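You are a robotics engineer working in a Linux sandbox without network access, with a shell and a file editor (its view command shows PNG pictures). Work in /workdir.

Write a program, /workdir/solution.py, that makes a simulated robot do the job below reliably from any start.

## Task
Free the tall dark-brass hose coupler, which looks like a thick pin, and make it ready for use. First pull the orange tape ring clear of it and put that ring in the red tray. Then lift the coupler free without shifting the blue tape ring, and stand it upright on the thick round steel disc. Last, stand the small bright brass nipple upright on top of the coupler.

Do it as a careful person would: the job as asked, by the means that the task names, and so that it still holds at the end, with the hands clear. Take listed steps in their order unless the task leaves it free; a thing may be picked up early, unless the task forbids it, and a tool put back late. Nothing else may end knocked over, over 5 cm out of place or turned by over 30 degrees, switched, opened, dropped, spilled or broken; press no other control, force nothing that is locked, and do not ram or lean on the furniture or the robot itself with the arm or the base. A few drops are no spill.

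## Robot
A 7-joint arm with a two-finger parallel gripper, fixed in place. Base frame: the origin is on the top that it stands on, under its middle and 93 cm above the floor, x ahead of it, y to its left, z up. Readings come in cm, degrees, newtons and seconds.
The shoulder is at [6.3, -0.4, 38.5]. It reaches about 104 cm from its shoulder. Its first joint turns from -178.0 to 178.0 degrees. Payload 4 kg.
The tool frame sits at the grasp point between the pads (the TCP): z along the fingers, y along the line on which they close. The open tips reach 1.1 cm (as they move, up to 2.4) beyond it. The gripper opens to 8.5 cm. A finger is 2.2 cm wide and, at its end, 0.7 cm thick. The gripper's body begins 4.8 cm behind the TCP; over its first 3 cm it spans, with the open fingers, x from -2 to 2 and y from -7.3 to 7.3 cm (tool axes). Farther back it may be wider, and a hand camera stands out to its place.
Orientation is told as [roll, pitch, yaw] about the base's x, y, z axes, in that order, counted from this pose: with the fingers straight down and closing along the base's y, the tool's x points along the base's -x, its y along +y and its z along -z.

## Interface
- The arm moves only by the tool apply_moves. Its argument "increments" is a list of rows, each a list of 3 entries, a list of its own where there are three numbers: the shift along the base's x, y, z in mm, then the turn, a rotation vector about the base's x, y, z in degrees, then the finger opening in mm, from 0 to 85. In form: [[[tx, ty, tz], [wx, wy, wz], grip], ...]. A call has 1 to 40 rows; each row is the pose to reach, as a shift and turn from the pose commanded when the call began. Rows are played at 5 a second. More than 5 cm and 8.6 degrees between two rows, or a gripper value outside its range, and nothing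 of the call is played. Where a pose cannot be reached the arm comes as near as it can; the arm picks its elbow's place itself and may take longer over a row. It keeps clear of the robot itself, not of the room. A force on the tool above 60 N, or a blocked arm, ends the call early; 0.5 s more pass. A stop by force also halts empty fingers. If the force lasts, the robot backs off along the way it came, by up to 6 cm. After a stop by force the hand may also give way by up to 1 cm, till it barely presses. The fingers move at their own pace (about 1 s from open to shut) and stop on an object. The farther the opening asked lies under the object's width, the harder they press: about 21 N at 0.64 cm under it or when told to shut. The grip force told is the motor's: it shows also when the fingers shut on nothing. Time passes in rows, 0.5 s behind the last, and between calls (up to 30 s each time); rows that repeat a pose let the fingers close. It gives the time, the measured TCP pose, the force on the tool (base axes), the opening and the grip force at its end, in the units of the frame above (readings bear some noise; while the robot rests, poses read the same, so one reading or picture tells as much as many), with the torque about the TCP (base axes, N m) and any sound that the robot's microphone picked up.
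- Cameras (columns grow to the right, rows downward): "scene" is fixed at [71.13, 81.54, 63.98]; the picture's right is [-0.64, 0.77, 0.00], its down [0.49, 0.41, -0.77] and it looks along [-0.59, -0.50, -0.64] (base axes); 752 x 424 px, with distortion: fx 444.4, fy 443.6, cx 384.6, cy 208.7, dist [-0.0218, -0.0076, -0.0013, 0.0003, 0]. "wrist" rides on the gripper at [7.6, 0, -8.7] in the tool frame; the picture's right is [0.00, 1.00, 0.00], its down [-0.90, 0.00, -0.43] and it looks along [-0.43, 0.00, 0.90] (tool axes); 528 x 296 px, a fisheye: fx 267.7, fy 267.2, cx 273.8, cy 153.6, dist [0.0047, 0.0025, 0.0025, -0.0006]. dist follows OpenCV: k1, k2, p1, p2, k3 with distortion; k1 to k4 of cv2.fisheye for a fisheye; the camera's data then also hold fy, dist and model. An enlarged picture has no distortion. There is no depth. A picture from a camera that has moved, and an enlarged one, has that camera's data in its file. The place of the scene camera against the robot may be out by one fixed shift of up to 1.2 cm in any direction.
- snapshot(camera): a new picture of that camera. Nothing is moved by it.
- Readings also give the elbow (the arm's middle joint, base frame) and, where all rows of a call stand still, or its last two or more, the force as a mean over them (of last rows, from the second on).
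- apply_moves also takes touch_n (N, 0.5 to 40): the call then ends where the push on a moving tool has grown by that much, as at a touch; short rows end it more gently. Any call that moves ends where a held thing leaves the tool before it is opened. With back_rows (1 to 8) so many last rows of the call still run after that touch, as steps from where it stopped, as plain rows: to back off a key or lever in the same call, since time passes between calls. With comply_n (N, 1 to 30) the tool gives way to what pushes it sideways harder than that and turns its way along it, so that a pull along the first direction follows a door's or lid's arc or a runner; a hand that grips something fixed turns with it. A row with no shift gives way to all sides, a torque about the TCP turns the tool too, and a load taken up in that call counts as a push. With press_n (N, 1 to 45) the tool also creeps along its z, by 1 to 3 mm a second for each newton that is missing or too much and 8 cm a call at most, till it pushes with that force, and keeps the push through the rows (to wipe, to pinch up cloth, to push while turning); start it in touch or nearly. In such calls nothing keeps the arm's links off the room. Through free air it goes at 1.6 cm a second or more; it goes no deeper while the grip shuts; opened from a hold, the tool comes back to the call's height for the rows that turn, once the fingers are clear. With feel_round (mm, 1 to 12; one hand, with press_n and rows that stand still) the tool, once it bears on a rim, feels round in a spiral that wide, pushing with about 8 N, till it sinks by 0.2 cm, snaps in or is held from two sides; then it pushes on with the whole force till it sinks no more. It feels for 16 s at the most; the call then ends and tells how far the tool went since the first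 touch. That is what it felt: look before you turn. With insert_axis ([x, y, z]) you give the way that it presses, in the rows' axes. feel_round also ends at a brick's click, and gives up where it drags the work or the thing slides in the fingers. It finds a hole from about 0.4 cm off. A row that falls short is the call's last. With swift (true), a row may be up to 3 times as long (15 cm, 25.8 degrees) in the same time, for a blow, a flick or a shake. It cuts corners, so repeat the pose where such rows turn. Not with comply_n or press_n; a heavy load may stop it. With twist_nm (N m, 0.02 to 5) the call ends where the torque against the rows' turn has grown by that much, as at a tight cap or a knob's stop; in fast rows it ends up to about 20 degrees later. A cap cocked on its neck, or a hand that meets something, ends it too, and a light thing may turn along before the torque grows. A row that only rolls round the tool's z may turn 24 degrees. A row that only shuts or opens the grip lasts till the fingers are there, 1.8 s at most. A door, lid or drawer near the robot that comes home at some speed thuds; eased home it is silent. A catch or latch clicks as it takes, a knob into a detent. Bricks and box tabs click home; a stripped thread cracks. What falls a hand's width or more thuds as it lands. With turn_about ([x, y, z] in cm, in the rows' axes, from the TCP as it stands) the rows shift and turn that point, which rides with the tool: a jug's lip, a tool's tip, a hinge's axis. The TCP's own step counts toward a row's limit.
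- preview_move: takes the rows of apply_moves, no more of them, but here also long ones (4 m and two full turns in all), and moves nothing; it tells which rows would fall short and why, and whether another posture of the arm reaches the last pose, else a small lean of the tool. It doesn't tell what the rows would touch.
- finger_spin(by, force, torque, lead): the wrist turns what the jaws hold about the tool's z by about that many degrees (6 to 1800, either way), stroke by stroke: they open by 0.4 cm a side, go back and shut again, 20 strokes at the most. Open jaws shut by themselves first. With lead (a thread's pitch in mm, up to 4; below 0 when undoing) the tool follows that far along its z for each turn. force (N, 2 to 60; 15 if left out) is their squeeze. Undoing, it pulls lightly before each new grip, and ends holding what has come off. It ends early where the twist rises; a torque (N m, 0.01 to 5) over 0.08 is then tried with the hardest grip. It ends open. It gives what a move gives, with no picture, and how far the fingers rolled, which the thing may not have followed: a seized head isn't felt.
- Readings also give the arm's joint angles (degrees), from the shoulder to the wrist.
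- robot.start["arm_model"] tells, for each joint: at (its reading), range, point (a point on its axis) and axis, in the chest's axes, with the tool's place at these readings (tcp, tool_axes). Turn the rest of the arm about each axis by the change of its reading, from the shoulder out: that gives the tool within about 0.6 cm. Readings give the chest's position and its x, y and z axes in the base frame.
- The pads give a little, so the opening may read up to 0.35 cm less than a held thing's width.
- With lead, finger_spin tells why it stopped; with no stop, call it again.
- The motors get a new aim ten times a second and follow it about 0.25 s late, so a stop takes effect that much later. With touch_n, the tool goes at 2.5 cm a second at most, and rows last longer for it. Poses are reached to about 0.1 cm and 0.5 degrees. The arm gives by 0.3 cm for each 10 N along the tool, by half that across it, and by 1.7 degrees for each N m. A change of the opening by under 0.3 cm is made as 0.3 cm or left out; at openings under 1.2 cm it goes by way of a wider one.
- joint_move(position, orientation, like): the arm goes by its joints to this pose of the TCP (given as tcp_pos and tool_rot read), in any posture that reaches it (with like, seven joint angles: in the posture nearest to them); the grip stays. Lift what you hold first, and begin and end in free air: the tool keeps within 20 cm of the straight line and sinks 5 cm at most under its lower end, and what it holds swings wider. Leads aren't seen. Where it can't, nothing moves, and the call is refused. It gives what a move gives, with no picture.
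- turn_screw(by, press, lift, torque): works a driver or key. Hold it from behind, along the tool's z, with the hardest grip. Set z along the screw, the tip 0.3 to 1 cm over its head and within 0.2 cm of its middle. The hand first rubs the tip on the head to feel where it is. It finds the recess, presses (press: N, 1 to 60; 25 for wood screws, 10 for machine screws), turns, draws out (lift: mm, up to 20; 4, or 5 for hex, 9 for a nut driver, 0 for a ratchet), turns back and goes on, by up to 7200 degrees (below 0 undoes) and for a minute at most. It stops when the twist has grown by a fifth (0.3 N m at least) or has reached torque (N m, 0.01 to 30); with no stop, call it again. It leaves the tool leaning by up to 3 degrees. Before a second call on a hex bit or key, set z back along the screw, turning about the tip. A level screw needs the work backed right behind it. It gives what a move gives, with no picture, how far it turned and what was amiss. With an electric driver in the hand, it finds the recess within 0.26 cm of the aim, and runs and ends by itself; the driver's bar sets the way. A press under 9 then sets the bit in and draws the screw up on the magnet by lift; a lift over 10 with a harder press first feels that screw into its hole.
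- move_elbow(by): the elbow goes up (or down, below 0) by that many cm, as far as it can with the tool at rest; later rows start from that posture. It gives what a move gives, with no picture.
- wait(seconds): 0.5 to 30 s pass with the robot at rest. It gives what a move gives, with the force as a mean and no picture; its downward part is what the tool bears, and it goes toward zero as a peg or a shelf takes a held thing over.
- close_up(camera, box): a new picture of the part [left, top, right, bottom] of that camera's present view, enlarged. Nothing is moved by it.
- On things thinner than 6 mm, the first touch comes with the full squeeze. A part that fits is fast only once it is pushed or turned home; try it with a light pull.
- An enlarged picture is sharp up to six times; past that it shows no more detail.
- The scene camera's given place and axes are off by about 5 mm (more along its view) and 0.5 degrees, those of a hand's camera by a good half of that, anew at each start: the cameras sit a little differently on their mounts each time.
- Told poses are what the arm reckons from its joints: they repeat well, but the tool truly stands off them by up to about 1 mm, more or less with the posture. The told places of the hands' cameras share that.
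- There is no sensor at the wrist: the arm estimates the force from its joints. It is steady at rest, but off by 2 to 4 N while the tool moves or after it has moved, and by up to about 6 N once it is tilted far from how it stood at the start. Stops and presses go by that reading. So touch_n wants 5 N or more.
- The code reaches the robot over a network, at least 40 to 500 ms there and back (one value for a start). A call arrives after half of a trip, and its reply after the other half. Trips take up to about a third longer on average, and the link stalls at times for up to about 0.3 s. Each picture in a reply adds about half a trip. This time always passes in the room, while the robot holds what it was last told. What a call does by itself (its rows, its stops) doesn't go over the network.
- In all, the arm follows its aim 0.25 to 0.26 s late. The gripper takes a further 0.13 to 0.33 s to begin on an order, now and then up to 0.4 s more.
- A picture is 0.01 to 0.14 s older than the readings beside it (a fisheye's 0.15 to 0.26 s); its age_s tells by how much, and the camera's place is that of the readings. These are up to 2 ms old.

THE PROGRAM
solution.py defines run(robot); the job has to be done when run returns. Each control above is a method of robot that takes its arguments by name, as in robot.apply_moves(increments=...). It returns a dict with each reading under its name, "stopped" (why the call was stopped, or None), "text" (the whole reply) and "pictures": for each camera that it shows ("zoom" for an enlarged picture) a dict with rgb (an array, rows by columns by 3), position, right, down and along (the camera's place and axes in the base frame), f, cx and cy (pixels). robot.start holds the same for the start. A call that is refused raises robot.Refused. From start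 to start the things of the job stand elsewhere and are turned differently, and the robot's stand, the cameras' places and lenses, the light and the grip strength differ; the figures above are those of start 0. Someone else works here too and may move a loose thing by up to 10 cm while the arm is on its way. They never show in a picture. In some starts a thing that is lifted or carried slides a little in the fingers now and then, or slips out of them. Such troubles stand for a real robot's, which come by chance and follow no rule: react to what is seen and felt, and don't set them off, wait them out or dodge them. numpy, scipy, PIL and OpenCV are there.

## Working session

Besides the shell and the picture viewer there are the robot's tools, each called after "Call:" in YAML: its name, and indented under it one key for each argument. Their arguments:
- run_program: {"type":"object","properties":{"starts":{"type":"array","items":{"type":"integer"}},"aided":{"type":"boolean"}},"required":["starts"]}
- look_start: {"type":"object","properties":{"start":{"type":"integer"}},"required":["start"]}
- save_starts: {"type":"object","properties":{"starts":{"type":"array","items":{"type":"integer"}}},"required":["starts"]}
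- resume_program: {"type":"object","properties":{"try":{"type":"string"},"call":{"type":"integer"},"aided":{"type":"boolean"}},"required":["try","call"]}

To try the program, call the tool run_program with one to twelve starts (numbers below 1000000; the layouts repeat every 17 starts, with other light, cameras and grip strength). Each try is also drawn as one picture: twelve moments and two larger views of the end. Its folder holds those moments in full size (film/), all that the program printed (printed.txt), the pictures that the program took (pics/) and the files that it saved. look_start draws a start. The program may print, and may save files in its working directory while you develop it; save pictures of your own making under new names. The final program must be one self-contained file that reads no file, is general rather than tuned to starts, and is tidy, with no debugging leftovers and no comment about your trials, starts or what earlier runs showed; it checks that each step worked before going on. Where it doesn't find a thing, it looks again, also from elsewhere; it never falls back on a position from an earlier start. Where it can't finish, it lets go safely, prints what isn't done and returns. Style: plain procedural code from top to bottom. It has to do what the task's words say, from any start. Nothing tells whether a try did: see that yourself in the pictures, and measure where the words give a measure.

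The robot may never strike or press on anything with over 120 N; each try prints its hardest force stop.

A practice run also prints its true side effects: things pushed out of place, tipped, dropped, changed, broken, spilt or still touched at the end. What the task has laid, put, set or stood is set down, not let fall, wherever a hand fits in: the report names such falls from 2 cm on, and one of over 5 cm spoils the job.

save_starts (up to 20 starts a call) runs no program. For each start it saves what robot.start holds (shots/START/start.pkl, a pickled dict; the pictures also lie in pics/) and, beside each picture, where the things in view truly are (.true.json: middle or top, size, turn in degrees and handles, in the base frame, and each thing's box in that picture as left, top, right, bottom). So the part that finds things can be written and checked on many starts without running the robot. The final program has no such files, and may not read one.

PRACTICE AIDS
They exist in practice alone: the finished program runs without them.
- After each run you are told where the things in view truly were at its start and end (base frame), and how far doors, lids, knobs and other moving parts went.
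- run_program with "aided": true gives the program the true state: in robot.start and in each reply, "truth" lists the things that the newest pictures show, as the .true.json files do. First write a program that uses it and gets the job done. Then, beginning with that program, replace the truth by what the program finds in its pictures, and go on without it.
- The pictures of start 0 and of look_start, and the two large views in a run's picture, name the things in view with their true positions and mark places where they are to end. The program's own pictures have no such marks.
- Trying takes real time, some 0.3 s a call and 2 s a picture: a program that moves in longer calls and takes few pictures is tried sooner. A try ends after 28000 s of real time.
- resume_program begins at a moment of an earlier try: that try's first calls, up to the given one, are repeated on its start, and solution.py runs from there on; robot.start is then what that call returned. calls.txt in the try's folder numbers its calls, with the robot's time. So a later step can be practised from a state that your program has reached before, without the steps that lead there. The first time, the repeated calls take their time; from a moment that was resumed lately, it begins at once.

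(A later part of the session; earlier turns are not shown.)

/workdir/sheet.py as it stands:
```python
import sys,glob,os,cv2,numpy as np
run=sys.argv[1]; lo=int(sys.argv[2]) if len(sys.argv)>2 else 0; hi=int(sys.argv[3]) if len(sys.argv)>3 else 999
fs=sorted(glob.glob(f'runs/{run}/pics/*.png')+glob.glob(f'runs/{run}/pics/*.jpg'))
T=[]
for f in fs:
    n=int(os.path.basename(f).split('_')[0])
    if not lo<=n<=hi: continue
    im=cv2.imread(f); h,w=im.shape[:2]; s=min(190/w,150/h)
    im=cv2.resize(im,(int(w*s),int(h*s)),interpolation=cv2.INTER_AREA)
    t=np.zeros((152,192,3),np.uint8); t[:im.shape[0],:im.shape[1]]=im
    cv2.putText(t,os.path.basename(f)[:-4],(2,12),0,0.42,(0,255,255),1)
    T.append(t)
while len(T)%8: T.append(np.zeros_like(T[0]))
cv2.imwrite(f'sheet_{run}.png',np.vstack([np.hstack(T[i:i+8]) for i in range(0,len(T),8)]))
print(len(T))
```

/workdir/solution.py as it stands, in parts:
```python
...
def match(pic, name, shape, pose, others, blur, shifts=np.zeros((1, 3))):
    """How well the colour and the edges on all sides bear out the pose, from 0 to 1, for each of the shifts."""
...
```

Call:
run_program:
  starts: [222,223,224,225,226,341,342,343,344,345,352,356]

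```text
start 222: the program ran to its end; ended at 262 s after 145 calls; force stops 0; side effects: none; picture: runs/021_start222/film.png
truly, at the start (base frame, cm): nineteen millimetre orange insulating tape middle [23.3, 58.7, 4.2], turned -45.0 degrees; red sorting tray middle [6.3, 58.7, 2.1], turned -45.0 degrees; hose coupler middle [23.3, 58.7, 3.8], turned -45.0 degrees; steel flange middle [35.0, 71.8, 1.7], turned -45.0 degrees; hose nipple middle [43.0, 77.2, 1.5], turned -63.0 degrees; thirty millimetre blue insulating tape middle [23.3, 58.7, 1.8], turned -45.0 degrees
truly, at the end (base frame, cm): nineteen millimetre orange insulating tape middle [6.4, 58.7, 1.7], turned -39.0 degrees; red sorting tray middle [6.3, 58.7, 2.1], turned -45.0 degrees; hose coupler middle [34.9, 71.8, 6.6], turned -50.0 degrees; steel flange middle [35.0, 71.8, 1.7], turned -45.0 degrees; hose nipple middle [34.9, 71.9, 11.6], turned -60.0 degrees; thirty millimetre blue insulating tape middle [23.3, 58.7, 1.8], turned -45.0 degrees; battery pack middle [-4.6, 36.4, 4.6], turned 45.0 degrees; battery holder middle [-4.6, 36.4, 1.0], turned 45.0 degrees; repair mat middle [19.8, 67.2, 0.2], turned -43.0 degrees; strap buckle middle [25.6, 71.2, 1.0], turned -35.0 degrees; battery charger middle [-25.5, 46.7, 3.0], turned 45.0 degrees; moisture meter middle [-18.1, 26.6, 1.2], turned 135.0 degrees; black cable middle [6.7, 83.3, 0.5]
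truly, parts that move: first bench drawer slides from 0 (shut) to 397 (open) mm: 0 at the start, 0 to 0 on the way, 0 at the end; second bench drawer slides from 0 (shut) to 397 (open) mm: 0 at the start, 0 to 0 on the way, 0 at the end; moisture meter switch turns from 0 (shut) to 50 (open) degrees: -0 at the start, -0 to -0 on the way, -0 at the end

start 223: the program ran to its end; ended at 212 s after 123 calls; force stops 0; side effects: none; picture: runs/021_start223/film.png
truly, at the start (base frame, cm): nineteen millimetre orange insulating tape middle [23.3, 58.7, 4.2], turned -45.0 degrees; red sorting tray middle [6.3, 58.7, 2.1], turned -45.0 degrees; hose coupler middle [23.3, 58.7, 3.8], turned -45.0 degrees; steel flange middle [35.0, 71.8, 1.7], turned -45.0 degrees; hose nipple middle [46.3, 78.6, 1.5], turned -51.0 degrees; thirty millimetre blue insulating tape middle [23.3, 58.7, 1.8], turned -45.0 degrees; spot lamp switch middle [-27.2, 61.1, 37.8], turned to 50.0 degrees (shut 0.0, open 50.0); battery pack middle [-4.6, 36.4, 4.6], turned 45.0 degrees; battery holder middle [-4.6, 36.4, 1.0], turned 45.0 degrees; battery charger middle [-25.5, 46.7, 3.0], turned 45.0 degrees; paper tape middle [-43.3, 44.7, 48.1], turned 45.0 degrees; moisture meter switch middle [-15.3, 24.3, 3.2], turned to -0.0 degrees (shut 0.0, open 50.0); battery charger plug middle [-41.5, 51.3, 13.0], turned 45.0 degrees; moisture meter middle [-18.1, 26.6, 1.2], turned 135.0 degrees; battery charger cord middle [-36.8, 51.5, 2.6]; scale tare button middle [-34.1, 28.4, 3.9], slid to -0.0 (shut 0.0, open 0.3)
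truly, at the end (base frame, cm): nineteen millimetre orange insulating tape middle [6.3, 58.7, 1.7], turned -38.0 degrees; red sorting tray middle [6.3, 58.7, 2.1], turned -45.0 degrees; hose coupler middle [35.0, 71.8, 6.6], turned -51.0 degrees; steel flange middle [35.0, 71.8, 1.7], turned -45.0 degrees; hose nipple middle [35.0, 71.9, 11.6], turned -46.0 degrees; thirty millimetre blue insulating tape middle [23.3, 58.7, 1.8], turned -45.0 degrees; battery pack middle [-4.6, 36.4, 4.6], turned 45.0 degrees; battery holder middle [-4.6, 36.4, 1.0], turned 45.0 degrees; repair mat middle [19.8, 67.2, 0.2], turned -43.0 degrees; spot lamp switch middle [-27.2, 61.1, 37.8], turned to 50.0 degrees (shut 0.0, open 50.0); battery charger middle [-25.5, 46.7, 3.0], turned 45.0 degrees; strap buckle middle [25.6, 71.2, 1.0], turned -35.0 degrees; blue screwdriver middle [11.0, 50.4, -14.0], turned 143.0 degrees; moisture meter middle [-18.1, 26.6, 1.2], turned 135.0 degrees; first bench drawer middle [14.4, 59.8, -14.0], slid to 0.0 (shut 0.0, open 39.7); black cable middle [6.7, 83.3, 0.5]
truly, parts that move: spot lamp switch turns from 0 (shut) to 50 (open) degrees: 50 at the start, 50 to 50 on the way, 50 at the end; moisture meter switch turns from 0 (shut) to 50 (open) degrees: -0 at the start, -0 to -0 on the way, -0 at the end; scale tare button slides from 0 (shut) to 3 (open) mm: -0 at the start, -0 to -0 on the way, -0 at the end; first bench drawer slides from 0 (shut) to 397 (open) mm: 0 at the start, 0 to 0 on the way, 0 at the end; second bench drawer slides from 0 (shut) to 397 (open) mm: 0 at the start, 0 to 0 on the way, 0 at the end; heater mode dial turns from 0 (shut) to 120 (open) degrees: 0 at the start, 0 to 0 on the way, 0 at the end

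start 224: the program ran to its end; ended at 253 s after 139 calls; force stops 0; side effects: none; picture: runs/021_start224/film.png
truly, at the start (base frame, cm): nineteen millimetre orange insulating tape middle [19.8, 55.2, 4.2], turned -45.0 degrees; red sorting tray middle [2.8, 55.2, 2.1], turned -45.0 degrees; hose coupler middle [19.8, 55.2, 3.8], turned -45.0 degrees; steel flange middle [31.4, 68.2, 1.7], turned -45.0 degrees; hose nipple middle [46.7, 77.0, 1.5], turned 118.0 degrees; thirty millimetre blue insulating tape middle [19.8, 55.2, 1.8], turned -45.0 degrees; battery pack middle [-8.1, 32.9, 4.6], turned 45.0 degrees; battery holder middle [-8.1, 32.9, 1.0], turned 45.0 degrees; repair mat middle [16.2, 63.6, 0.2], turned -43.0 degrees; battery charger middle [-29.0, 43.1, 3.0], turned 45.0 degrees; moisture meter switch middle [-18.8, 20.8, 3.2], turned to -0.0 degrees (shut 0.0, open 50.0)
truly, at the end (base frame, cm): nineteen millimetre orange insulating tape middle [2.8, 55.2, 1.7], turned -32.0 degrees; red sorting tray middle [2.8, 55.2, 2.1], turned -45.0 degrees; hose coupler middle [31.4, 68.2, 6.6], turned -51.0 degrees; steel flange middle [31.4, 68.2, 1.7], turned -45.0 degrees; hose nipple middle [31.4, 68.3, 11.6], turned 125.0 degrees; thirty millimetre blue insulating tape middle [19.7, 55.2, 1.8], turned -45.0 degrees; battery pack middle [-8.1, 32.9, 4.6], turned 45.0 degrees; battery holder middle [-8.1, 32.9, 1.0], turned 45.0 degrees; repair mat middle [16.2, 63.6, 0.2], turned -43.0 degrees; strap buckle middle [22.0, 67.6, 1.0], turned -35.0 degrees; black cable middle [3.2, 79.8, 0.5]; battery charger middle [-29.0, 43.1, 3.0], turned 45.0 degrees; first bench drawer middle [10.9, 56.3, -14.0], slid to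 0.0 (shut 0.0, open 39.7); moisture meter middle [-21.7, 23.1, 1.2], turned 135.0 degrees
truly, parts that move: moisture meter switch turns from 0 (shut) to 50 (open) degrees: -0 at the start, -0 to -0 on the way, -0 at the end; first bench drawer slides from 0 (shut) to 397 (open) mm: 0 at the start, 0 to 0 on the way, 0 at the end; second bench drawer slides from 0 (shut) to 397 (open) mm: 0 at the start, 0 to 0 on the way, 0 at the end; third bench drawer slides from 0 (shut) to 397 (open) mm: 0 at the start, 0 to 0 on the way, 0 at the end

start 225: the program ran to its end; ended at 206 s after 119 calls; force stops 0; side effects: none; picture: runs/021_start225/film.png
truly, at the start (base frame, cm): nineteen millimetre orange insulating tape middle [19.8, 55.2, 4.2], turned -45.0 degrees; red sorting tray middle [2.8, 55.2, 2.1], turned -45.0 degrees; hose coupler middle [19.8, 55.2, 3.8], turned -45.0 degrees; steel flange middle [31.4, 68.2, 1.7], turned -45.0 degrees; hose nipple middle [36.7, 62.5, 1.5], turned 94.0 degrees; thirty millimetre blue insulating tape middle [19.8, 55.2, 1.8], turned -45.0 degrees; repair mat middle [16.2, 63.6, 0.2], turned -43.0 degrees; battery pack middle [-8.1, 32.9, 4.6], turned 45.0 degrees; strap buckle middle [22.0, 67.6, 1.0], turned -35.0 degrees; battery holder middle [-8.1, 32.9, 1.0], turned 45.0 degrees; black cable middle [3.2, 79.8, 0.5]
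truly, at the end (base frame, cm): nineteen millimetre orange insulating tape middle [2.8, 55.2, 1.7], turned -37.0 degrees; red sorting tray middle [2.8, 55.2, 2.1], turned -45.0 degrees; hose coupler middle [31.5, 68.4, 6.6], turned -52.0 degrees; steel flange middle [31.4, 68.3, 1.7], turned -45.0 degrees; hose nipple middle [31.5, 68.4, 11.6], turned 91.0 degrees; thirty millimetre blue insulating tape middle [19.8, 55.2, 1.8], turned -45.0 degrees; battery pack middle [-8.1, 32.9, 4.6], turned 45.0 degrees; battery holder middle [-8.1, 32.9, 1.0], turned 45.0 degrees; repair mat middle [16.2, 63.6, 0.2], turned -43.0 degrees; strap buckle middle [22.0, 67.6, 1.0], turned -35.0 degrees; black cable middle [3.2, 79.8, 0.5]; battery charger middle [-29.0, 43.1, 3.0], turned 45.0 degrees; first bench drawer middle [10.9, 56.3, -14.0], slid to 0.0 (shut 0.0, open 39.7); moisture meter switch middle [-18.8, 20.8, 3.2], turned to -0.0 degrees (shut 0.0, open 50.0); moisture meter middle [-21.7, 23.1, 1.2], turned 135.0 degrees
truly, parts that move: first bench drawer slides from 0 (shut) to 397 (open) mm: 0 at the start, 0 to 0 on the way, 0 at the end; second bench drawer slides from 0 (shut) to 397 (open) mm: 0 at the start, 0 to 0 on the way, 0 at the end; moisture meter switch turns from 0 (shut) to 50 (open) degrees: -0 at the start, -0 to -0 on the way, -0 at the end; third bench drawer slides from 0 (shut) to 397 (open) mm: 0 at the start, 0 to 0 on the way, 0 at the end

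start 226: the program ran to its end; ended at 250 s after 138 calls; force stops 0; side effects: none; picture: runs/021_start226/film.png
truly, at the start (base frame, cm): nineteen millimetre orange insulating tape middle [19.8, 55.2, 4.2], turned -45.0 degrees; red sorting tray middle [2.8, 55.2, 2.1], turned -45.0 degrees; hose coupler middle [19.8, 55.2, 3.8], turned -45.0 degrees; steel flange middle [31.5, 68.2, 1.7], turned -45.0 degrees; hose nipple middle [39.2, 64.8, 1.5], turned -17.0 degrees; thirty millimetre blue insulating tape middle [19.8, 55.2, 1.8], turned -45.0 degrees; repair mat middle [16.3, 63.6, 0.2], turned -43.0 degrees
truly, at the end (base frame, cm): nineteen millimetre orange insulating tape middle [2.8, 55.2, 1.7], turned -38.0 degrees; red sorting tray middle [2.8, 55.2, 2.1], turned -45.0 degrees; hose coupler middle [31.4, 68.2, 6.6], turned -51.0 degrees; steel flange middle [31.5, 68.2, 1.7], turned -45.0 degrees; hose nipple middle [31.5, 68.3, 11.6], turned -22.0 degrees; thirty millimetre blue insulating tape middle [19.8, 55.2, 1.8], turned -45.0 degrees; battery pack middle [-8.1, 32.9, 4.6], turned 45.0 degrees; battery holder middle [-8.1, 32.9, 1.0], turned 45.0 degrees; repair mat middle [16.3, 63.6, 0.2], turned -43.0 degrees; strap buckle middle [22.1, 67.6, 1.0], turned -35.0 degrees; spot lamp switch middle [-30.7, 57.5, 37.8], turned to 50.0 degrees (shut 0.0, open 50.0); black cable middle [3.2, 79.8, 0.5]; battery charger middle [-29.0, 43.1, 3.0], turned 45.0 degrees; first bench drawer middle [10.9, 56.3, -14.0], slid to 0.0 (shut 0.0, open 39.7); moisture meter middle [-21.7, 23.1, 1.2], turned 135.0 degrees
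truly, parts that move: first bench drawer slides from 0 (shut) to 397 (open) mm: 0 at the start, 0 to 0 on the way, 0 at the end; second bench drawer slides from 0 (shut) to 397 (open) mm: 0 at the start, 0 to 0 on the way, 0 at the end; moisture meter switch turns from 0 (shut) to 50 (open) degrees: -0 at the start, -0 to -0 on the way, -0 at the end; spot lamp switch turns from 0 (shut) to 50 (open) degrees: 50 at the start, 50 to 50 on the way, 50 at the end; third bench drawer slides from 0 (shut) to 397 (open) mm: 0 at the start, 0 to 0 on the way, 0 at the end

start 341: the program ran to its end; ended at 187 s after 121 calls; force stops 0; side effects: none; picture: runs/021_start341/film.png
truly, at the start (base frame, cm): nineteen millimetre orange insulating tape middle [23.3, 58.7, 4.2], turned -45.0 degrees; red sorting tray middle [6.4, 58.7, 2.1], turned -45.0 degrees; hose coupler middle [23.3, 58.7, 3.8], turned -45.0 degrees; steel flange middle [35.0, 71.8, 1.7], turned -45.0 degrees; hose nipple middle [43.1, 77.1, 1.5], turned -63.0 degrees; thirty millimetre blue insulating tape middle [23.3, 58.7, 1.8], turned -45.0 degrees; battery pack middle [-4.6, 36.4, 4.6], turned 45.0 degrees; battery holder middle [-4.6, 36.4, 1.0], turned 45.0 degrees; moisture meter switch middle [-15.3, 24.3, 3.2], turned to -0.0 degrees (shut 0.0, open 50.0); battery charger middle [-25.5, 46.7, 3.0], turned 45.0 degrees; moisture meter middle [-18.1, 26.6, 1.2], turned 135.0 degrees; repair mat middle [19.8, 67.2, 0.2], turned -43.0 degrees; battery charger plug middle [-41.4, 51.3, 13.0], turned 45.0 degrees; scale tare button middle [-34.1, 28.4, 3.9], slid to -0.0 (shut 0.0, open 0.3); battery charger cord middle [-36.8, 51.5, 2.6]; oak block middle [-17.0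, 9.9, 2.5], turned 45.0 degrees
truly, at the end (base frame, cm): nineteen millimetre orange insulating tape middle [6.3, 58.7, 1.7], turned -38.0 degrees; red sorting tray middle [6.4, 58.7, 2.1], turned -45.0 degrees; hose coupler middle [35.0, 71.8, 6.6], turned -50.0 degrees; steel flange middle [35.0, 71.8, 1.7], turned -45.0 degrees; hose nipple middle [35.0, 71.8, 11.6], turned -60.0 degrees; thirty millimetre blue insulating tape middle [23.3, 58.7, 1.8], turned -45.0 degrees; battery pack middle [-4.6, 36.4, 4.6], turned 45.0 degrees; battery holder middle [-4.6, 36.4, 1.0], turned 45.0 degrees; repair mat middle [19.8, 67.2, 0.2], turned -43.0 degrees; moisture meter switch middle [-15.3, 24.3, 3.2], turned to -0.0 degrees (shut 0.0, open 50.0); spot lamp switch middle [-27.1, 61.1, 37.8], turned to 50.0 degrees (shut 0.0, open 50.0); battery charger middle [-25.5, 46.7, 3.0], turned 45.0 degrees; strap buckle middle [25.6, 71.2, 1.0], turned -35.0 degrees; moisture meter middle [-18.1, 26.6, 1.2], turned 135.0 degrees; first bench drawer middle [14.5, 59.8, -14.0], slid to 0.0 (shut 0.0, open 39.7); black cable middle [6.7, 83.3, 0.5]
truly, parts that move: moisture meter switch turns from 0 (shut) to 50 (open) degrees: -0 at the start, -0 to -0 on the way, -0 at the end; scale tare button slides from 0 (shut) to 3 (open) mm: -0 at the start, -0 to -0 on the way, -0 at the end; first bench drawer slides from 0 (shut) to 397 (open) mm: 0 at the start, 0 to 0 on the way, 0 at the end; second bench drawer slides from 0 (shut) to 397 (open) mm: 0 at the start, 0 to 0 on the way, 0 at the end; spot lamp switch turns from 0 (shut) to 50 (open) degrees: 50 at the start, 50 to 50 on the way, 50 at the end

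start 342: the program ran to its end; ended at 210 s after 116 calls; force stops 0; side effects: none; picture: runs/021_start342/film.png
truly, at the start (base frame, cm): nineteen millimetre orange insulating tape middle [23.3, 58.7, 4.2], turned -45.0 degrees; red sorting tray middle [6.4, 58.7, 2.1], turned -45.0 degrees; hose coupler middle [23.3, 58.7, 3.8], turned -45.0 degrees; steel flange middle [35.0, 71.8, 1.7], turned -45.0 degrees; hose nipple middle [46.3, 78.6, 1.5], turned -51.0 degrees; thirty millimetre blue insulating tape middle [23.3, 58.7, 1.8], turned -45.0 degrees
truly, at the end (base frame, cm): nineteen millimetre orange insulating tape middle [6.2, 58.8, 1.7], turned -38.0 degrees; red sorting tray middle [6.4, 58.7, 2.1], turned -45.0 degrees; hose coupler middle [35.1, 71.9, 6.6], turned -46.0 degrees; steel flange middle [35.0, 71.8, 1.7], turned -45.0 degrees; hose nipple middle [35.1, 71.9, 11.6], turned -45.0 degrees; thirty millimetre blue insulating tape middle [23.3, 58.7, 1.8], turned -45.0 degrees; battery pack middle [-4.6, 36.4, 4.6], turned 45.0 degrees; battery holder middle [-4.6, 36.4, 1.0], turned 45.0 degrees; repair mat middle [19.8, 67.2, 0.2], turned -43.0 degrees; moisture meter switch middle [-15.3, 24.3, 3.2], turned to -0.0 degrees (shut 0.0, open 50.0); battery charger middle [-25.5, 46.7, 3.0], turned 45.0 degrees; strap buckle middle [25.6, 71.2, 1.0], turned -35.0 degrees; moisture meter middle [-18.1, 26.6, 1.2], turned 135.0 degrees; first bench drawer middle [14.5, 59.8, -14.0], slid to 0.0 (shut 0.0, open 39.7); black cable middle [6.7, 83.3, 0.5]
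truly, parts that move: first bench drawer slides from 0 (shut) to 397 (open) mm: 0 at the start, 0 to 0 on the way, 0 at the end; second bench drawer slides from 0 (shut) to 397 (open) mm: 0 at the start, 0 to 0 on the way, 0 at the end; moisture meter switch turns from 0 (shut) to 50 (open) degrees: -0 at the start, -0 to -0 on the way, -0 at the end; third bench drawer slides from 0 (shut) to 397 (open) mm: 0 at the start, 0 to 0 on the way, 0 at the end

start 343: the program ran to its end; ended at 243 s after 134 calls; force stops 0; side effects: none; picture: runs/021_start343/film.png
truly, at the start (base frame, cm): nineteen millimetre orange insulating tape middle [19.8, 55.2, 4.2], turned -45.0 degrees; red sorting tray middle [2.8, 55.2, 2.1], turned -45.0 degrees; hose coupler middle [19.8, 55.2, 3.8], turned -45.0 degrees; steel flange middle [31.4, 68.2, 1.7], turned -45.0 degrees; hose nipple middle [46.7, 77.0, 1.5], turned 118.0 degrees; thirty millimetre blue insulating tape middle [19.8, 55.2, 1.8], turned -45.0 degrees; battery pack middle [-8.1, 32.9, 4.6], turned 45.0 degrees; battery holder middle [-8.1, 32.9, 1.0], turned 45.0 degrees; spot lamp switch middle [-30.7, 57.5, 37.8], turned to 50.0 degrees (shut 0.0, open 50.0); battery charger middle [-29.0, 43.1, 3.0], turned 45.0 degrees; moisture meter switch middle [-18.8, 20.8, 3.2], turned to -0.0 degrees (shut 0.0, open 50.0); moisture meter middle [-21.7, 23.1, 1.2], turned 135.0 degrees; battery charger plug middle [-45.0, 47.8, 13.0], turned 45.0 degrees; repair mat middle [16.2, 63.6, 0.2], turned -43.0 degrees; battery charger cord middle [-40.3, 47.9, 2.6]; scale tare button middle [-37.6, 24.9, 3.9], slid to -0.0 (shut 0.0, open 0.3)
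truly, at the end (base frame, cm): nineteen millimetre orange insulating tape middle [2.8, 55.2, 1.7], turned -37.0 degrees; red sorting tray middle [2.8, 55.2, 2.1], turned -45.0 degrees; hose coupler middle [31.6, 68.4, 6.6], turned -51.0 degrees; steel flange middle [31.4, 68.3, 1.7], turned -45.0 degrees; hose nipple middle [31.5, 68.4, 11.6], turned 122.0 degrees; thirty millimetre blue insulating tape middle [19.8, 55.2, 1.8], turned -45.0 degrees; battery pack middle [-8.1, 32.9, 4.6], turned 45.0 degrees; battery holder middle [-8.1, 32.9, 1.0], turned 45.0 degrees; repair mat middle [16.2, 63.6, 0.2], turned -43.0 degrees; strap buckle middle [22.0, 67.6, 1.0], turned -35.0 degrees; spot lamp switch middle [-30.7, 57.5, 37.8], turned to 50.0 degrees (shut 0.0, open 50.0); black cable middle [3.2, 79.8, 0.5]; battery charger middle [-29.0, 43.1, 3.0], turned 45.0 degrees; first bench drawer middle [10.9, 56.3, -14.0], slid to 0.0 (shut 0.0, open 39.7); moisture meter middle [-21.7, 23.1, 1.2], turned 135.0 degrees
truly, parts that move: spot lamp switch turns from 0 (shut) to 50 (open) degrees: 50 at the start, 50 to 50 on the way, 50 at the end; moisture meter switch turns from 0 (shut) to 50 (open) degrees: -0 at the start, -0 to -0 on the way, -0 at the end; scale tare button slides from 0 (shut) to 3 (open) mm: -0 at the start, -0 to -0 on the way, -0 at the end; first bench drawer slides from 0 (shut) to 397 (open) mm: 0 at the start, 0 to 0 on the way, 0 at the end; second bench drawer slides from 0 (shut) to 397 (open) mm: 0 at the start, 0 to 0 on the way, 0 at the end; third bench drawer slides from 0 (shut) to 397 (open) mm: 0 at the start, 0 to 0 on the way, 0 at the end

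start 344: the program ran to its end; ended at 214 s after 117 calls; force stops 0; side effects: none; picture: runs/021_start344/film.png
truly, at the start (base frame, cm): nineteen millimetre orange insulating tape middle [19.8, 55.2, 4.2], turned -45.0 degrees; red sorting tray middle [2.8, 55.2, 2.1], turned -45.0 degrees; hose coupler middle [19.8, 55.2, 3.8], turned -45.0 degrees; steel flange middle [31.4, 68.2, 1.7], turned -45.0 degrees; hose nipple middle [36.7, 62.5, 1.5], turned 94.0 degrees; thirty millimetre blue insulating tape middle [19.8, 55.2, 1.8], turned -45.0 degrees; battery pack middle [-8.1, 32.9, 4.6], turned 45.0 degrees; battery holder middle [-8.1, 32.9, 1.0], turned 45.0 degrees; spot lamp switch middle [-30.7, 57.5, 37.8], turned to 50.0 degrees (shut 0.0, open 50.0); repair mat middle [16.2, 63.6, 0.2], turned -43.0 degrees; battery charger middle [-29.0, 43.1, 3.0], turned 45.0 degrees; moisture meter switch middle [-18.8, 20.8, 3.2], turned to -0.0 degrees (shut 0.0, open 50.0); strap buckle middle [22.0, 67.6, 1.0], turned -35.0 degrees; moisture meter middle [-21.7, 23.1, 1.2], turned 135.0 degrees; black cable middle [3.2, 79.8, 0.5]; first bench drawer middle [10.9, 56.3, -14.0], slid to 0.0 (shut 0.0, open 39.7)
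truly, at the end (base frame, cm): nineteen millimetre orange insulating tape middle [2.8, 55.1, 1.7], turned -47.0 degrees; red sorting tray middle [2.8, 55.2, 2.1], turned -45.0 degrees; hose coupler middle [31.4, 68.2, 6.6], turned -51.0 degrees; steel flange middle [31.4, 68.2, 1.7], turned -45.0 degrees; hose nipple middle [31.3, 68.2, 11.6], turned 90.0 degrees; thirty millimetre blue insulating tape middle [19.8, 55.2, 1.8], turned -45.0 degrees; battery pack middle [-8.1, 32.9, 4.6], turned 45.0 degrees; battery holder middle [-8.1, 32.9, 1.0], turned 45.0 degrees; repair mat middle [16.2, 63.6, 0.2], turned -43.0 degrees; strap buckle middle [22.0, 67.6, 1.0], turned -35.0 degrees; spot lamp switch middle [-30.7, 57.5, 37.8], turned to 50.0 degrees (shut 0.0, open 50.0); black cable middle [3.2, 79.8, 0.5]; battery charger middle [-29.0, 43.1, 3.0], turned 45.0 degrees; first bench drawer middle [10.9, 56.3, -14.0], slid to 0.0 (shut 0.0, open 39.7); moisture meter middle [-21.7, 23.1, 1.2], turned 135.0 degrees
truly, parts that move: spot lamp switch turns from 0 (shut) to 50 (open) degrees: 50 at the start, 50 to 50 on the way, 50 at the end; moisture meter switch turns from 0 (shut) to 50 (open) degrees: -0 at the start, -0 to -0 on the way, -0 at the end; first bench drawer slides from 0 (shut) to 397 (open) mm: 0 at the start, 0 to 0 on the way, 0 at the end; second bench drawer slides from 0 (shut) to 397 (open) mm: 0 at the start, 0 to 0 on the way, 0 at the end; third bench drawer slides from 0 (shut) to 397 (open) mm: 0 at the start, 0 to 0 on the way, 0 at the end

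start 345: the program ran to its end; ended at 177 s after 118 calls; force stops 0; side effects: none; picture: runs/021_start345/film.png
truly, at the start (base frame, cm): nineteen millimetre orange insulating tape middle [19.8, 55.2, 4.2], turned -45.0 degrees; red sorting tray middle [2.8, 55.2, 2.1], turned -45.0 degrees; hose coupler middle [19.8, 55.2, 3.8], turned -45.0 degrees; steel flange middle [31.4, 68.2, 1.7], turned -45.0 degrees; hose nipple middle [39.2, 64.9, 1.5], turned -16.0 degrees; thirty millimetre blue insulating tape middle [19.8, 55.2, 1.8], turned -45.0 degrees; spot lamp switch middle [-30.7, 57.5, 37.8], turned to 50.0 degrees (shut 0.0, open 50.0); battery pack middle [-8.1, 32.9, 4.6], turned 45.0 degrees; battery holder middle [-8.1, 32.9, 1.0], turned 45.0 degrees; battery charger middle [-29.0, 43.1, 3.0], turned 45.0 degrees; moisture meter switch middle [-18.8, 20.8, 3.2], turned to -0.0 degrees (shut 0.0, open 50.0); battery charger plug middle [-45.0, 47.8, 13.0], turned 45.0 degrees; moisture meter middle [-21.7, 23.1, 1.2], turned 135.0 degrees; battery charger cord middle [-40.3, 47.9, 2.6]; scale tare button middle [-37.6, 24.9, 3.9], slid to -0.0 (shut 0.0, open 0.3)
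truly, at the end (base frame, cm): nineteen millimetre orange insulating tape middle [2.8, 55.2, 1.7], turned -37.0 degrees; red sorting tray middle [2.8, 55.2, 2.1], turned -45.0 degrees; hose coupler middle [31.5, 68.3, 6.6], turned -52.0 degrees; steel flange middle [31.4, 68.3, 1.7], turned -45.0 degrees; hose nipple middle [31.5, 68.4, 11.6], turned -20.0 degrees; thirty millimetre blue insulating tape middle [19.8, 55.2, 1.8], turned -45.0 degrees; battery pack middle [-8.1, 32.9, 4.6], turned 45.0 degrees; battery holder middle [-8.1, 32.9, 1.0], turned 45.0 degrees; repair mat middle [16.2, 63.6, 0.2], turned -43.0 degrees; strap buckle middle [22.0, 67.6, 1.0], turned -35.0 degrees; spot lamp switch middle [-30.7, 57.5, 37.8], turned to 50.0 degrees (shut 0.0, open 50.0); black cable middle [3.2, 79.8, 0.5]; battery charger middle [-29.0, 43.1, 3.0], turned 45.0 degrees; first bench drawer middle [10.9, 56.3, -14.0], slid to 0.0 (shut 0.0, open 39.7); moisture meter middle [-21.7, 23.1, 1.2], turned 135.0 degrees
truly, parts that move: spot lamp switch turns from 0 (shut) to 50 (open) degrees: 50 at the start, 50 to 50 on the way, 50 at the end; moisture meter switch turns from 0 (shut) to 50 (open) degrees: -0 at the start, -0 to -0 on the way, -0 at the end; scale tare button slides from 0 (shut) to 3 (open) mm: -0 at the start, -0 to -0 on the way, -0 at the end; first bench drawer slides from 0 (shut) to 397 (open) mm: 0 at the start, 0 to 0 on the way, 0 at the end; second bench drawer slides from 0 (shut) to 397 (open) mm: 0 at the start, 0 to 0 on the way, 0 at the end; third bench drawer slides from 0 (shut) to 397 (open) mm: 0 at the start, 0 to 0 on the way, 0 at the end

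start 352: the program ran to its end; ended at 201 s after 139 calls; force stops 0; side effects: none; picture: runs/021_start352/film.png
truly, at the start (base frame, cm): nineteen millimetre orange insulating tape middle [23.3, 58.7, 4.2], turned -45.0 degrees; red sorting tray middle [6.3, 58.7, 2.1], turned -45.0 degrees; hose coupler middle [23.3, 58.7, 3.8], turned -45.0 degrees; steel flange middle [35.0, 71.8, 1.7], turned -45.0 degrees; hose nipple middle [55.0, 77.1, 1.5], turned 140.0 degrees; thirty millimetre blue insulating tape middle [23.3, 58.7, 1.8], turned -45.0 degrees; battery pack middle [-4.6, 36.4, 4.6], turned 45.0 degrees; battery holder middle [-4.6, 36.4, 1.0], turned 45.0 degrees; battery charger middle [-25.5, 46.7, 3.0], turned 45.0 degrees; moisture meter switch middle [-15.3, 24.3, 3.2], turned to -0.0 degrees (shut 0.0, open 50.0); moisture meter middle [-18.1, 26.6, 1.2], turned 135.0 degrees; repair mat middle [19.8, 67.2, 0.2], turned -43.0 degrees; battery charger plug middle [-41.5, 51.3, 13.0], turned 45.0 degrees
truly, at the end (base frame, cm): nineteen millimetre orange insulating tape middle [6.3, 58.7, 1.7], turned -38.0 degrees; red sorting tray middle [6.3, 58.7, 2.1], turned -45.0 degrees; hose coupler middle [35.0, 71.9, 6.6], turned -51.0 degrees; steel flange middle [35.0, 71.8, 1.7], turned -45.0 degrees; hose nipple middle [35.0, 72.0, 11.6], turned 136.0 degrees; thirty millimetre blue insulating tape middle [23.3, 58.7, 1.8], turned -45.0 degrees; battery pack middle [-4.6, 36.4, 4.6], turned 45.0 degrees; battery holder middle [-4.6, 36.4, 1.0], turned 45.0 degrees; repair mat middle [19.8, 67.2, 0.2], turned -43.0 degrees; battery charger middle [-25.5, 46.7, 3.0], turned 45.0 degrees; strap buckle middle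 [25.6, 71.2, 1.0], turned -35.0 degrees; moisture meter middle [-18.1, 26.6, 1.2], turned 135.0 degrees; first bench drawer middle [14.4, 59.8, -14.0], slid to 0.0 (shut 0.0, open 39.7); black cable middle [6.7, 83.3, 0.5]
truly, parts that move: moisture meter switch turns from 0 (shut) to 50 (open) degrees: -0 at the start, -0 to -0 on the way, -0 at the end; first bench drawer slides from 0 (shut) to 397 (open) mm: 0 at the start, 0 to 0 on the way, 0 at the end; second bench drawer slides from 0 (shut) to 397 (open) mm: 0 at the start, 0 to 0 on the way, 0 at the end; third bench drawer slides from 0 (shut) to 397 (open) mm: 0 at the start, 0 to 0 on the way, 0 at the end; heater fan turns from 0 (shut) to 360 (open) degrees: 0 at the start, 0 to 0 on the way, 0 at the end

start 356: the program ran to its end; ended at 174 s after 117 calls; force stops 0; side effects: none; picture: runs/021_start356/film.png
truly, at the start (base frame, cm): nineteen millimetre orange insulating tape middle [16.2, 51.6, 4.2], turned -45.0 degrees; red sorting tray middle [1.5, 54.1, 2.1], turned 32.0 degrees; hose coupler middle [16.2, 51.6, 3.8], turned -45.0 degrees; steel flange middle [27.9, 64.7, 1.7], turned -45.0 degrees; hose nipple middle [26.7, 51.2, 1.5], turned 84.0 degrees; thirty millimetre blue insulating tape middle [16.2, 51.6, 1.8], turned -45.0 degrees; battery pack middle [-11.7, 29.3, 4.6], turned 45.0 degrees; battery holder middle [-11.7, 29.3, 1.0], turned 45.0 degrees; spot lamp switch middle [-34.2, 54.0, 37.8], turned to 50.0 degrees (shut 0.0, open 50.0); repair mat middle [12.7, 60.1, 0.2], turned -43.0 degrees; strap buckle middle [18.5, 64.1, 1.0], turned -35.0 degrees; battery charger middle [-32.5, 39.6, 3.0], turned 45.0 degrees; black cable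 middle [-0.4, 76.2, 0.5]; moisture meter switch middle [-22.4, 17.2, 3.2], turned to -0.0 degrees (shut 0.0, open 50.0); first bench drawer middle [7.4, 52.7, -14.0], slid to 0.0 (shut 0.0, open 39.7); moisture meter middle [-25.2, 19.5, 1.2], turned 135.0 degrees
truly, at the end (base frame, cm): nineteen millimetre orange insulating tape middle [1.5, 54.2, 1.7], turned -44.0 degrees; red sorting tray middle [1.5, 54.1, 2.1], turned 32.0 degrees; hose coupler middle [28.0, 64.8, 6.6], turned -52.0 degrees; steel flange middle [27.9, 64.7, 1.7], turned -45.0 degrees; hose nipple middle [28.0, 64.8, 11.6], turned 87.0 degrees; thirty millimetre blue insulating tape middle [16.3, 51.6, 1.8], turned -45.0 degrees; repair mat middle [12.7, 60.1, 0.2], turned -43.0 degrees; battery pack middle [-11.7, 29.3, 4.6], turned 45.0 degrees; strap buckle middle [18.5, 64.1, 1.0], turned -35.0 degrees; battery holder middle [-11.7, 29.3, 1.0], turned 45.0 degrees; black cable middle [-0.4, 76.2, 0.5]; spot lamp switch middle [-34.2, 54.0, 37.8], turned to 50.0 degrees (shut 0.0, open 50.0); first bench drawer middle [7.4, 52.7, -14.0], slid to 0.0 (shut 0.0, open 39.7); battery charger middle [-32.5, 39.6, 3.0], turned 45.0 degrees
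truly, parts that move: spot lamp switch turns from 0 (shut) to 50 (open) degrees: 50 at the start, 50 to 50 on the way, 50 at the end; moisture meter switch turns from 0 (shut) to 50 (open) degrees: -0 at the start, -0 to -0 on the way, -0 at the end; first bench drawer slides from 0 (shut) to 397 (open) mm: 0 at the start, 0 to 0 on the way, 0 at the end; second bench drawer slides from 0 (shut) to 397 (open) mm: 0 at the start, 0 to 0 on the way, 0 at the end; third bench drawer slides from 0 (shut) to 397 (open) mm: 0 at the start, 0 to 0 on the way, 0 at the end
```

```bash
cd /workdir && cmp solution.py good_019.py && cmp solution.py runs/021_start356/solution.py && echo "solution.py is the tested file"; grep -c "harness\|truth\|open(\|pickle" solution.py; cat runs/021_start*/printed.txt | wc -c
python3 - <<'E'
import glob,re
for d in sorted(glob.glob('runs/019_start*')+glob.glob('runs/021_start*')):
    L=[l.split() for l in open(d+'/calls.txt')]
    s=''.join({'apply_moves':'m','wait':'w','snapshot':'S','close_up':'z','preview_move':'P','joint_move':'J'}[l[3]] for l in L)
    # each grasp begins at a preview; a finished one has a look at the goal and at the held thing on the way
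    parts=re.split('P+',s)[1:]
    print(d[5:],len(L),'grasps',len(parts),[re.match(r'm+wz(m+)w(z*)',p).groups() if re.match(r'm+wz(m+)w(z*)',p) else p[:12] for p in parts])
E
for s in 222 224 226 343 352; do python3 sheet.py 021_start$s 35 175 >/dev/null; done
python3 - <<'E'
import cv2,glob,os,numpy as np
rows=[]
for s in (222,224,226,343,352):
    T=[]
    for f in sorted(glob.glob(f'/workdir/runs/021_start{s}/pics/*_zoom.png')):
        n=int(os.path.basename(f).split('_')[0])
        if n<33: continue
        t=cv2.resize(cv2.imread(f),(96,96),interpolation=cv2.INTER_AREA)
        cv2.putText(t,f'{s}:{n}',(2,11),0,0.38,(0,0,0),3);cv2.putText(t,f'{s}:{n}',(2,11),0,0.38,(0,255,255),1);T.append(t)
    while len(T)%16: T.append(np.zeros_like(T[0]))
    rows+=[np.hstack(T[i:i+16]) for i in range(0,len(T),16)]+[np.full((8,96*16,3),255,np.uint8)]
cv2.imwrite('/workdir/sheet_021_long.png',np.vstack(rows))
E
```

```text
solution.py is the tested file
0
0
019_start210 144 grasps 4 [('mmm', 'zz'), ('mmmmm', ''), ('mmm', 'zz'), ('mmm', 'zz')]
019_start211 139 grasps 4 [('mmm', 'zz'), ('mmmmm', ''), ('mmm', 'zz'), ('mmm', 'zz')]
019_start212 139 grasps 3 [('mmm', 'zz'), ('mmm', 'zz'), ('mmm', 'zz')]
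019_start213 122 grasps 3 [('mmm', 'zz'), ('mmm', 'zz'), ('mmm', 'zz')]
019_start214 116 grasps 3 [('mmm', 'zz'), ('mmm', 'zz'), ('mmm', 'zz')]
019_start215 116 grasps 3 [('mmm', 'zz'), ('mmm', 'zz'), ('mmm', 'zz')]
019_start216 122 grasps 3 [('mmm', 'zz'), ('mmm', 'zz'), ('mmm', 'zz')]
019_start217 116 grasps 3 [('mmm', 'zz'), ('mmm', 'zz'), ('mmm', 'zz')]
019_start218 154 grasps 4 [('mmmm', 'zz'), ('mmm', 'zz'), ('mmmmm', ''), ('mmm', 'zz')]
019_start219 118 grasps 3 [('mmm', 'zz'), ('mmm', 'zz'), ('mmm', 'zz')]
019_start220 139 grasps 4 [('mmm', 'zz'), ('mmmmm', ''), ('mmm', 'zz'), ('mmm', 'zz')]
019_start221 125 grasps 3 [('mmm', 'zz'), ('mmm', 'zz'), ('mmm', 'zz')]
021_start222 145 grasps 3 [('mmm', 'zz'), ('mmm', 'zz'), ('mmm', 'zz')]
021_start223 123 grasps 3 [('mmm', 'zz'), ('mmm', 'zz'), ('mmm', 'zz')]
021_start224 139 grasps 3 [('mmm', 'zz'), ('mmm', 'zz'), ('mmm', 'zz')]
021_start225 119 grasps 3 [('mmm', 'zz'), ('mmm', 'zz'), ('mmm', 'zz')]
021_start226 138 grasps 4 [('mmm', 'zz'), ('mmm', 'zz'), 'mmmwzmJmmwSz', ('mmm', 'zz')]
021_start341 121 grasps 3 [('mmm', 'zz'), ('mmm', 'zz'), ('mmm', 'zz')]
021_start342 116 grasps 3 [('mmm', 'zz'), ('mmm', 'zz'), ('mmm', 'zz')]
021_start343 134 grasps 4 [('mmm', 'zz'), ('mmm', 'zz'), ('mm', ''), ('mmm', 'zz')]
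021_start344 117 grasps 3 [('mmm', 'zz'), ('mmm', 'zz'), ('mmm', 'zz')]
021_start345 118 grasps 3 [('mmm', 'zz'), ('mmm', 'zz'), ('mmm', 'zz')]
021_start352 139 grasps 3 [('mmm', 'zz'), ('mmm', 'zz'), ('mmm', 'zz')]
021_start356 117 grasps 3 [('mmm', 'zz'), ('mmm', 'zz'), ('mmm', 'zz')]
```

View /workdir/sheet_021_long.png

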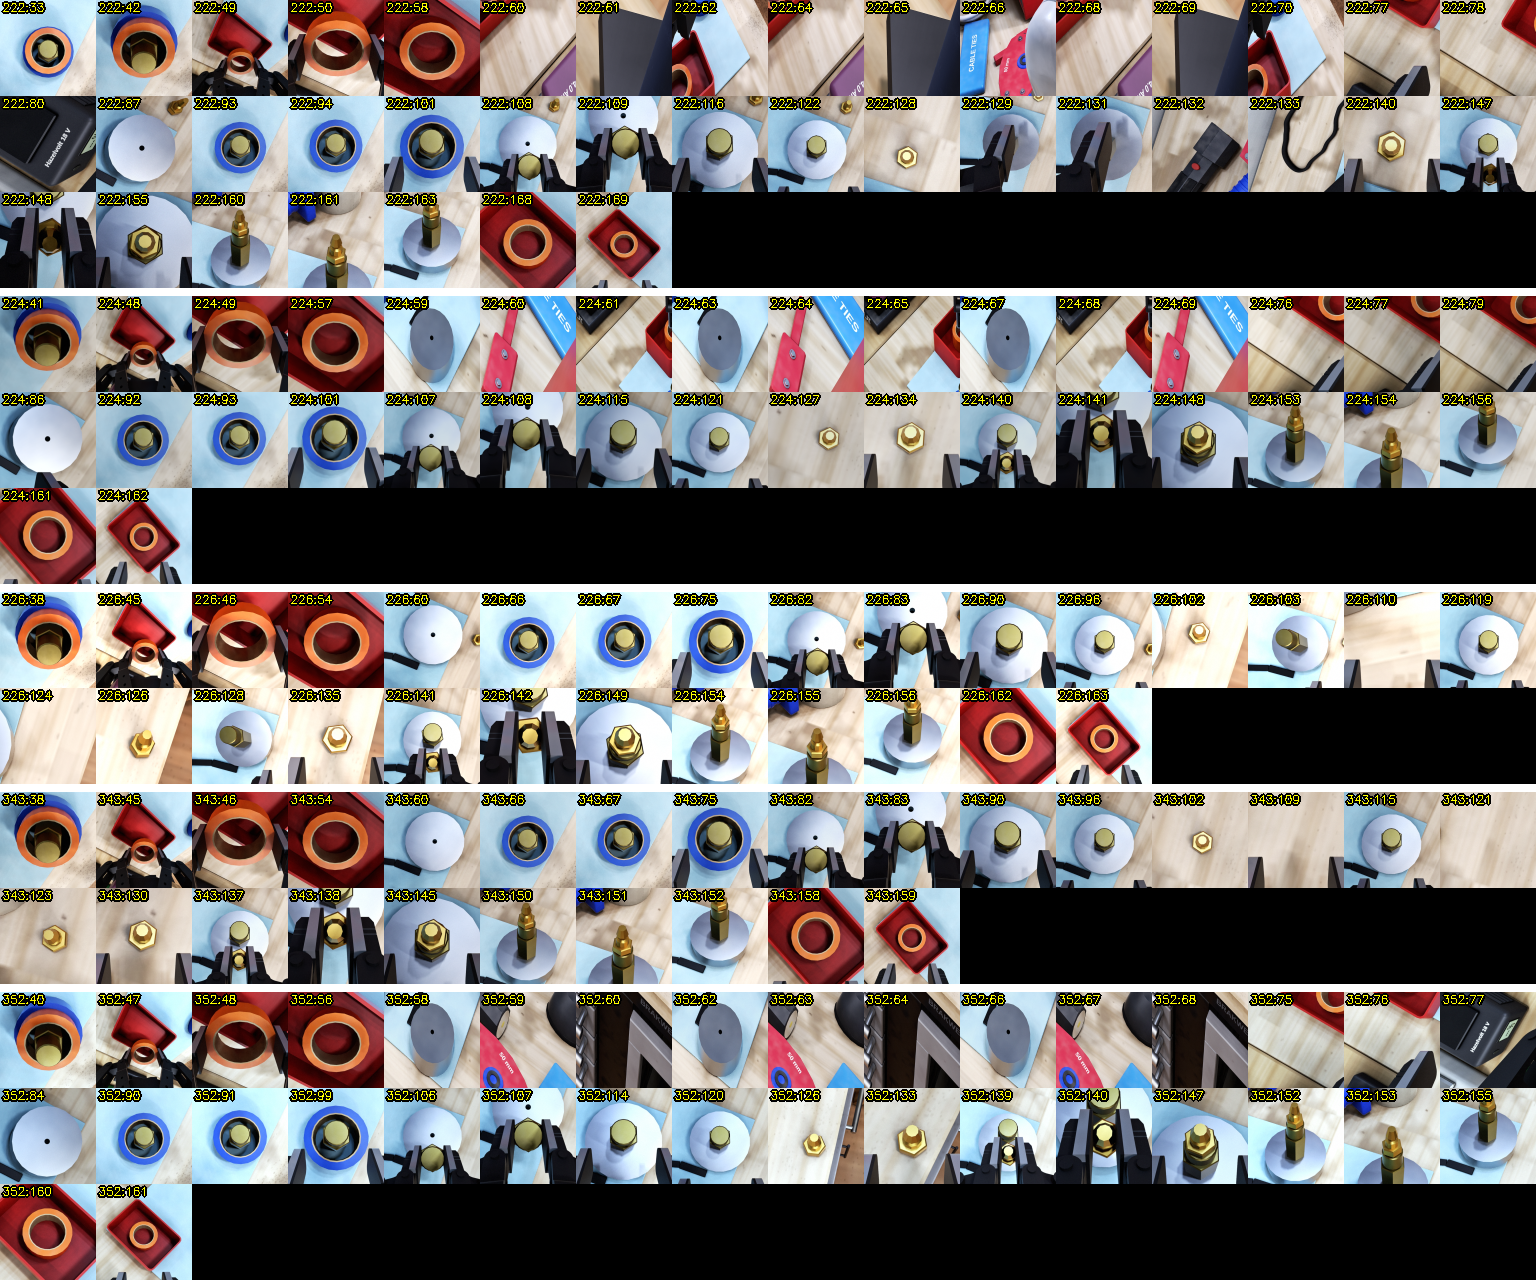

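View /workdir/runs/021_start352/film.png

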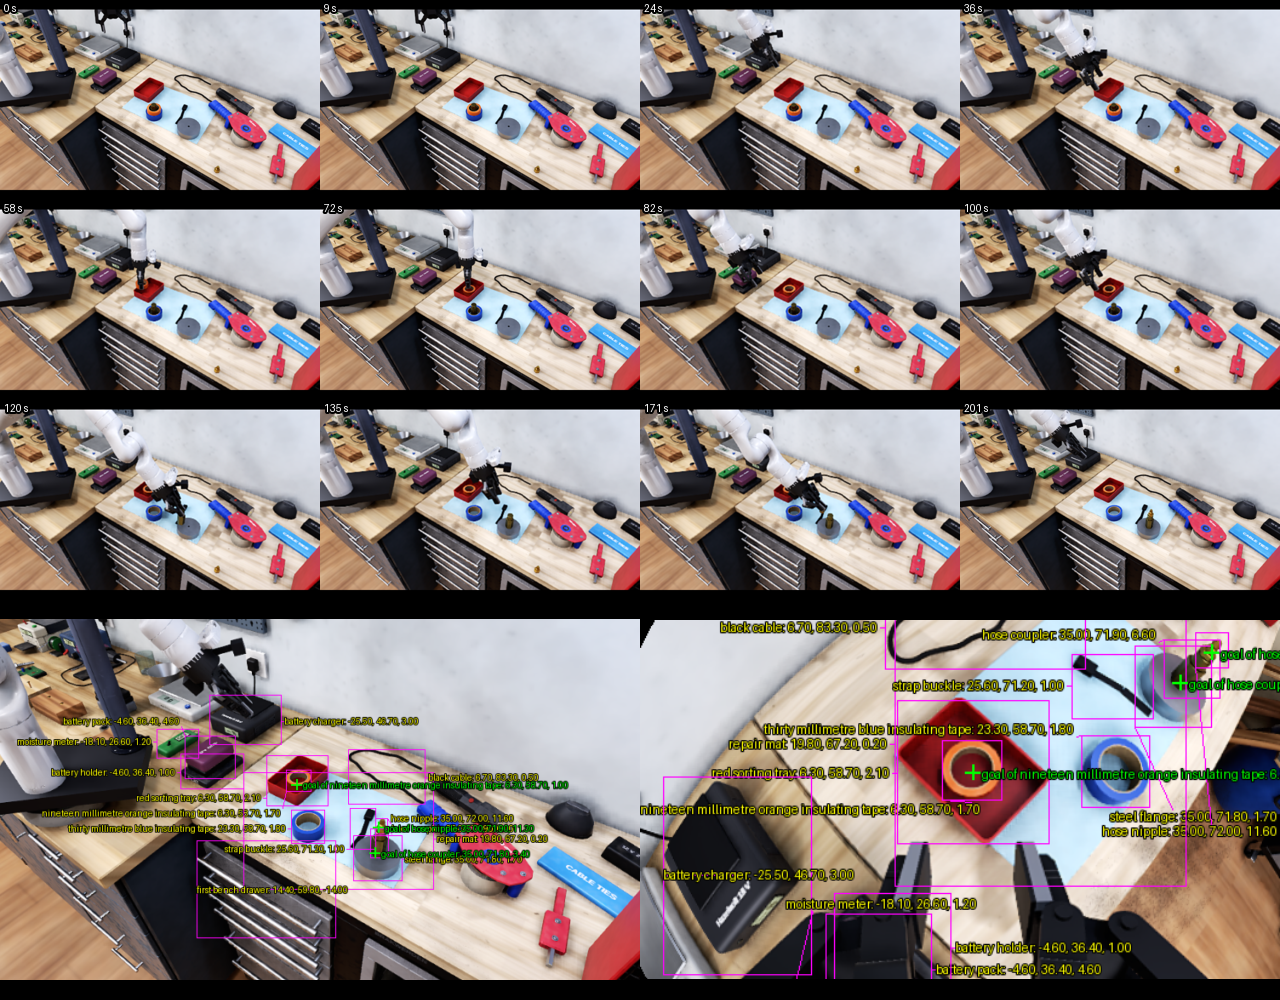

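```bash
cd /workdir && for s in 210 211 220; do sed -n 62,68p runs/019_start$s/calls.txt | tr '\n' ';'; echo; done
printf 'def run(robot):\n    s = robot.start\n    print(s["stopped"], s["tcp_pos"], s["grip_width"])\n' > solution.py
```

```text
62 109.1 s close_up;63 113.0 s apply_moves;64 115.5 s apply_moves;65 117.5 s apply_moves;66 119.8 s apply_moves;67 122.9 s apply_moves;68 124.2 s wait;
62 87.2 s close_up;63 90.6 s apply_moves;64 92.6 s apply_moves;65 94.9 s apply_moves;66 97.1 s apply_moves;67 99.8 s apply_moves;68 100.9 s wait;
62 100.3 s close_up;63 103.8 s apply_moves;64 106.2 s apply_moves;65 108.2 s apply_moves;66 110.5 s apply_moves;67 113.5 s apply_moves;68 114.8 s wait;
```

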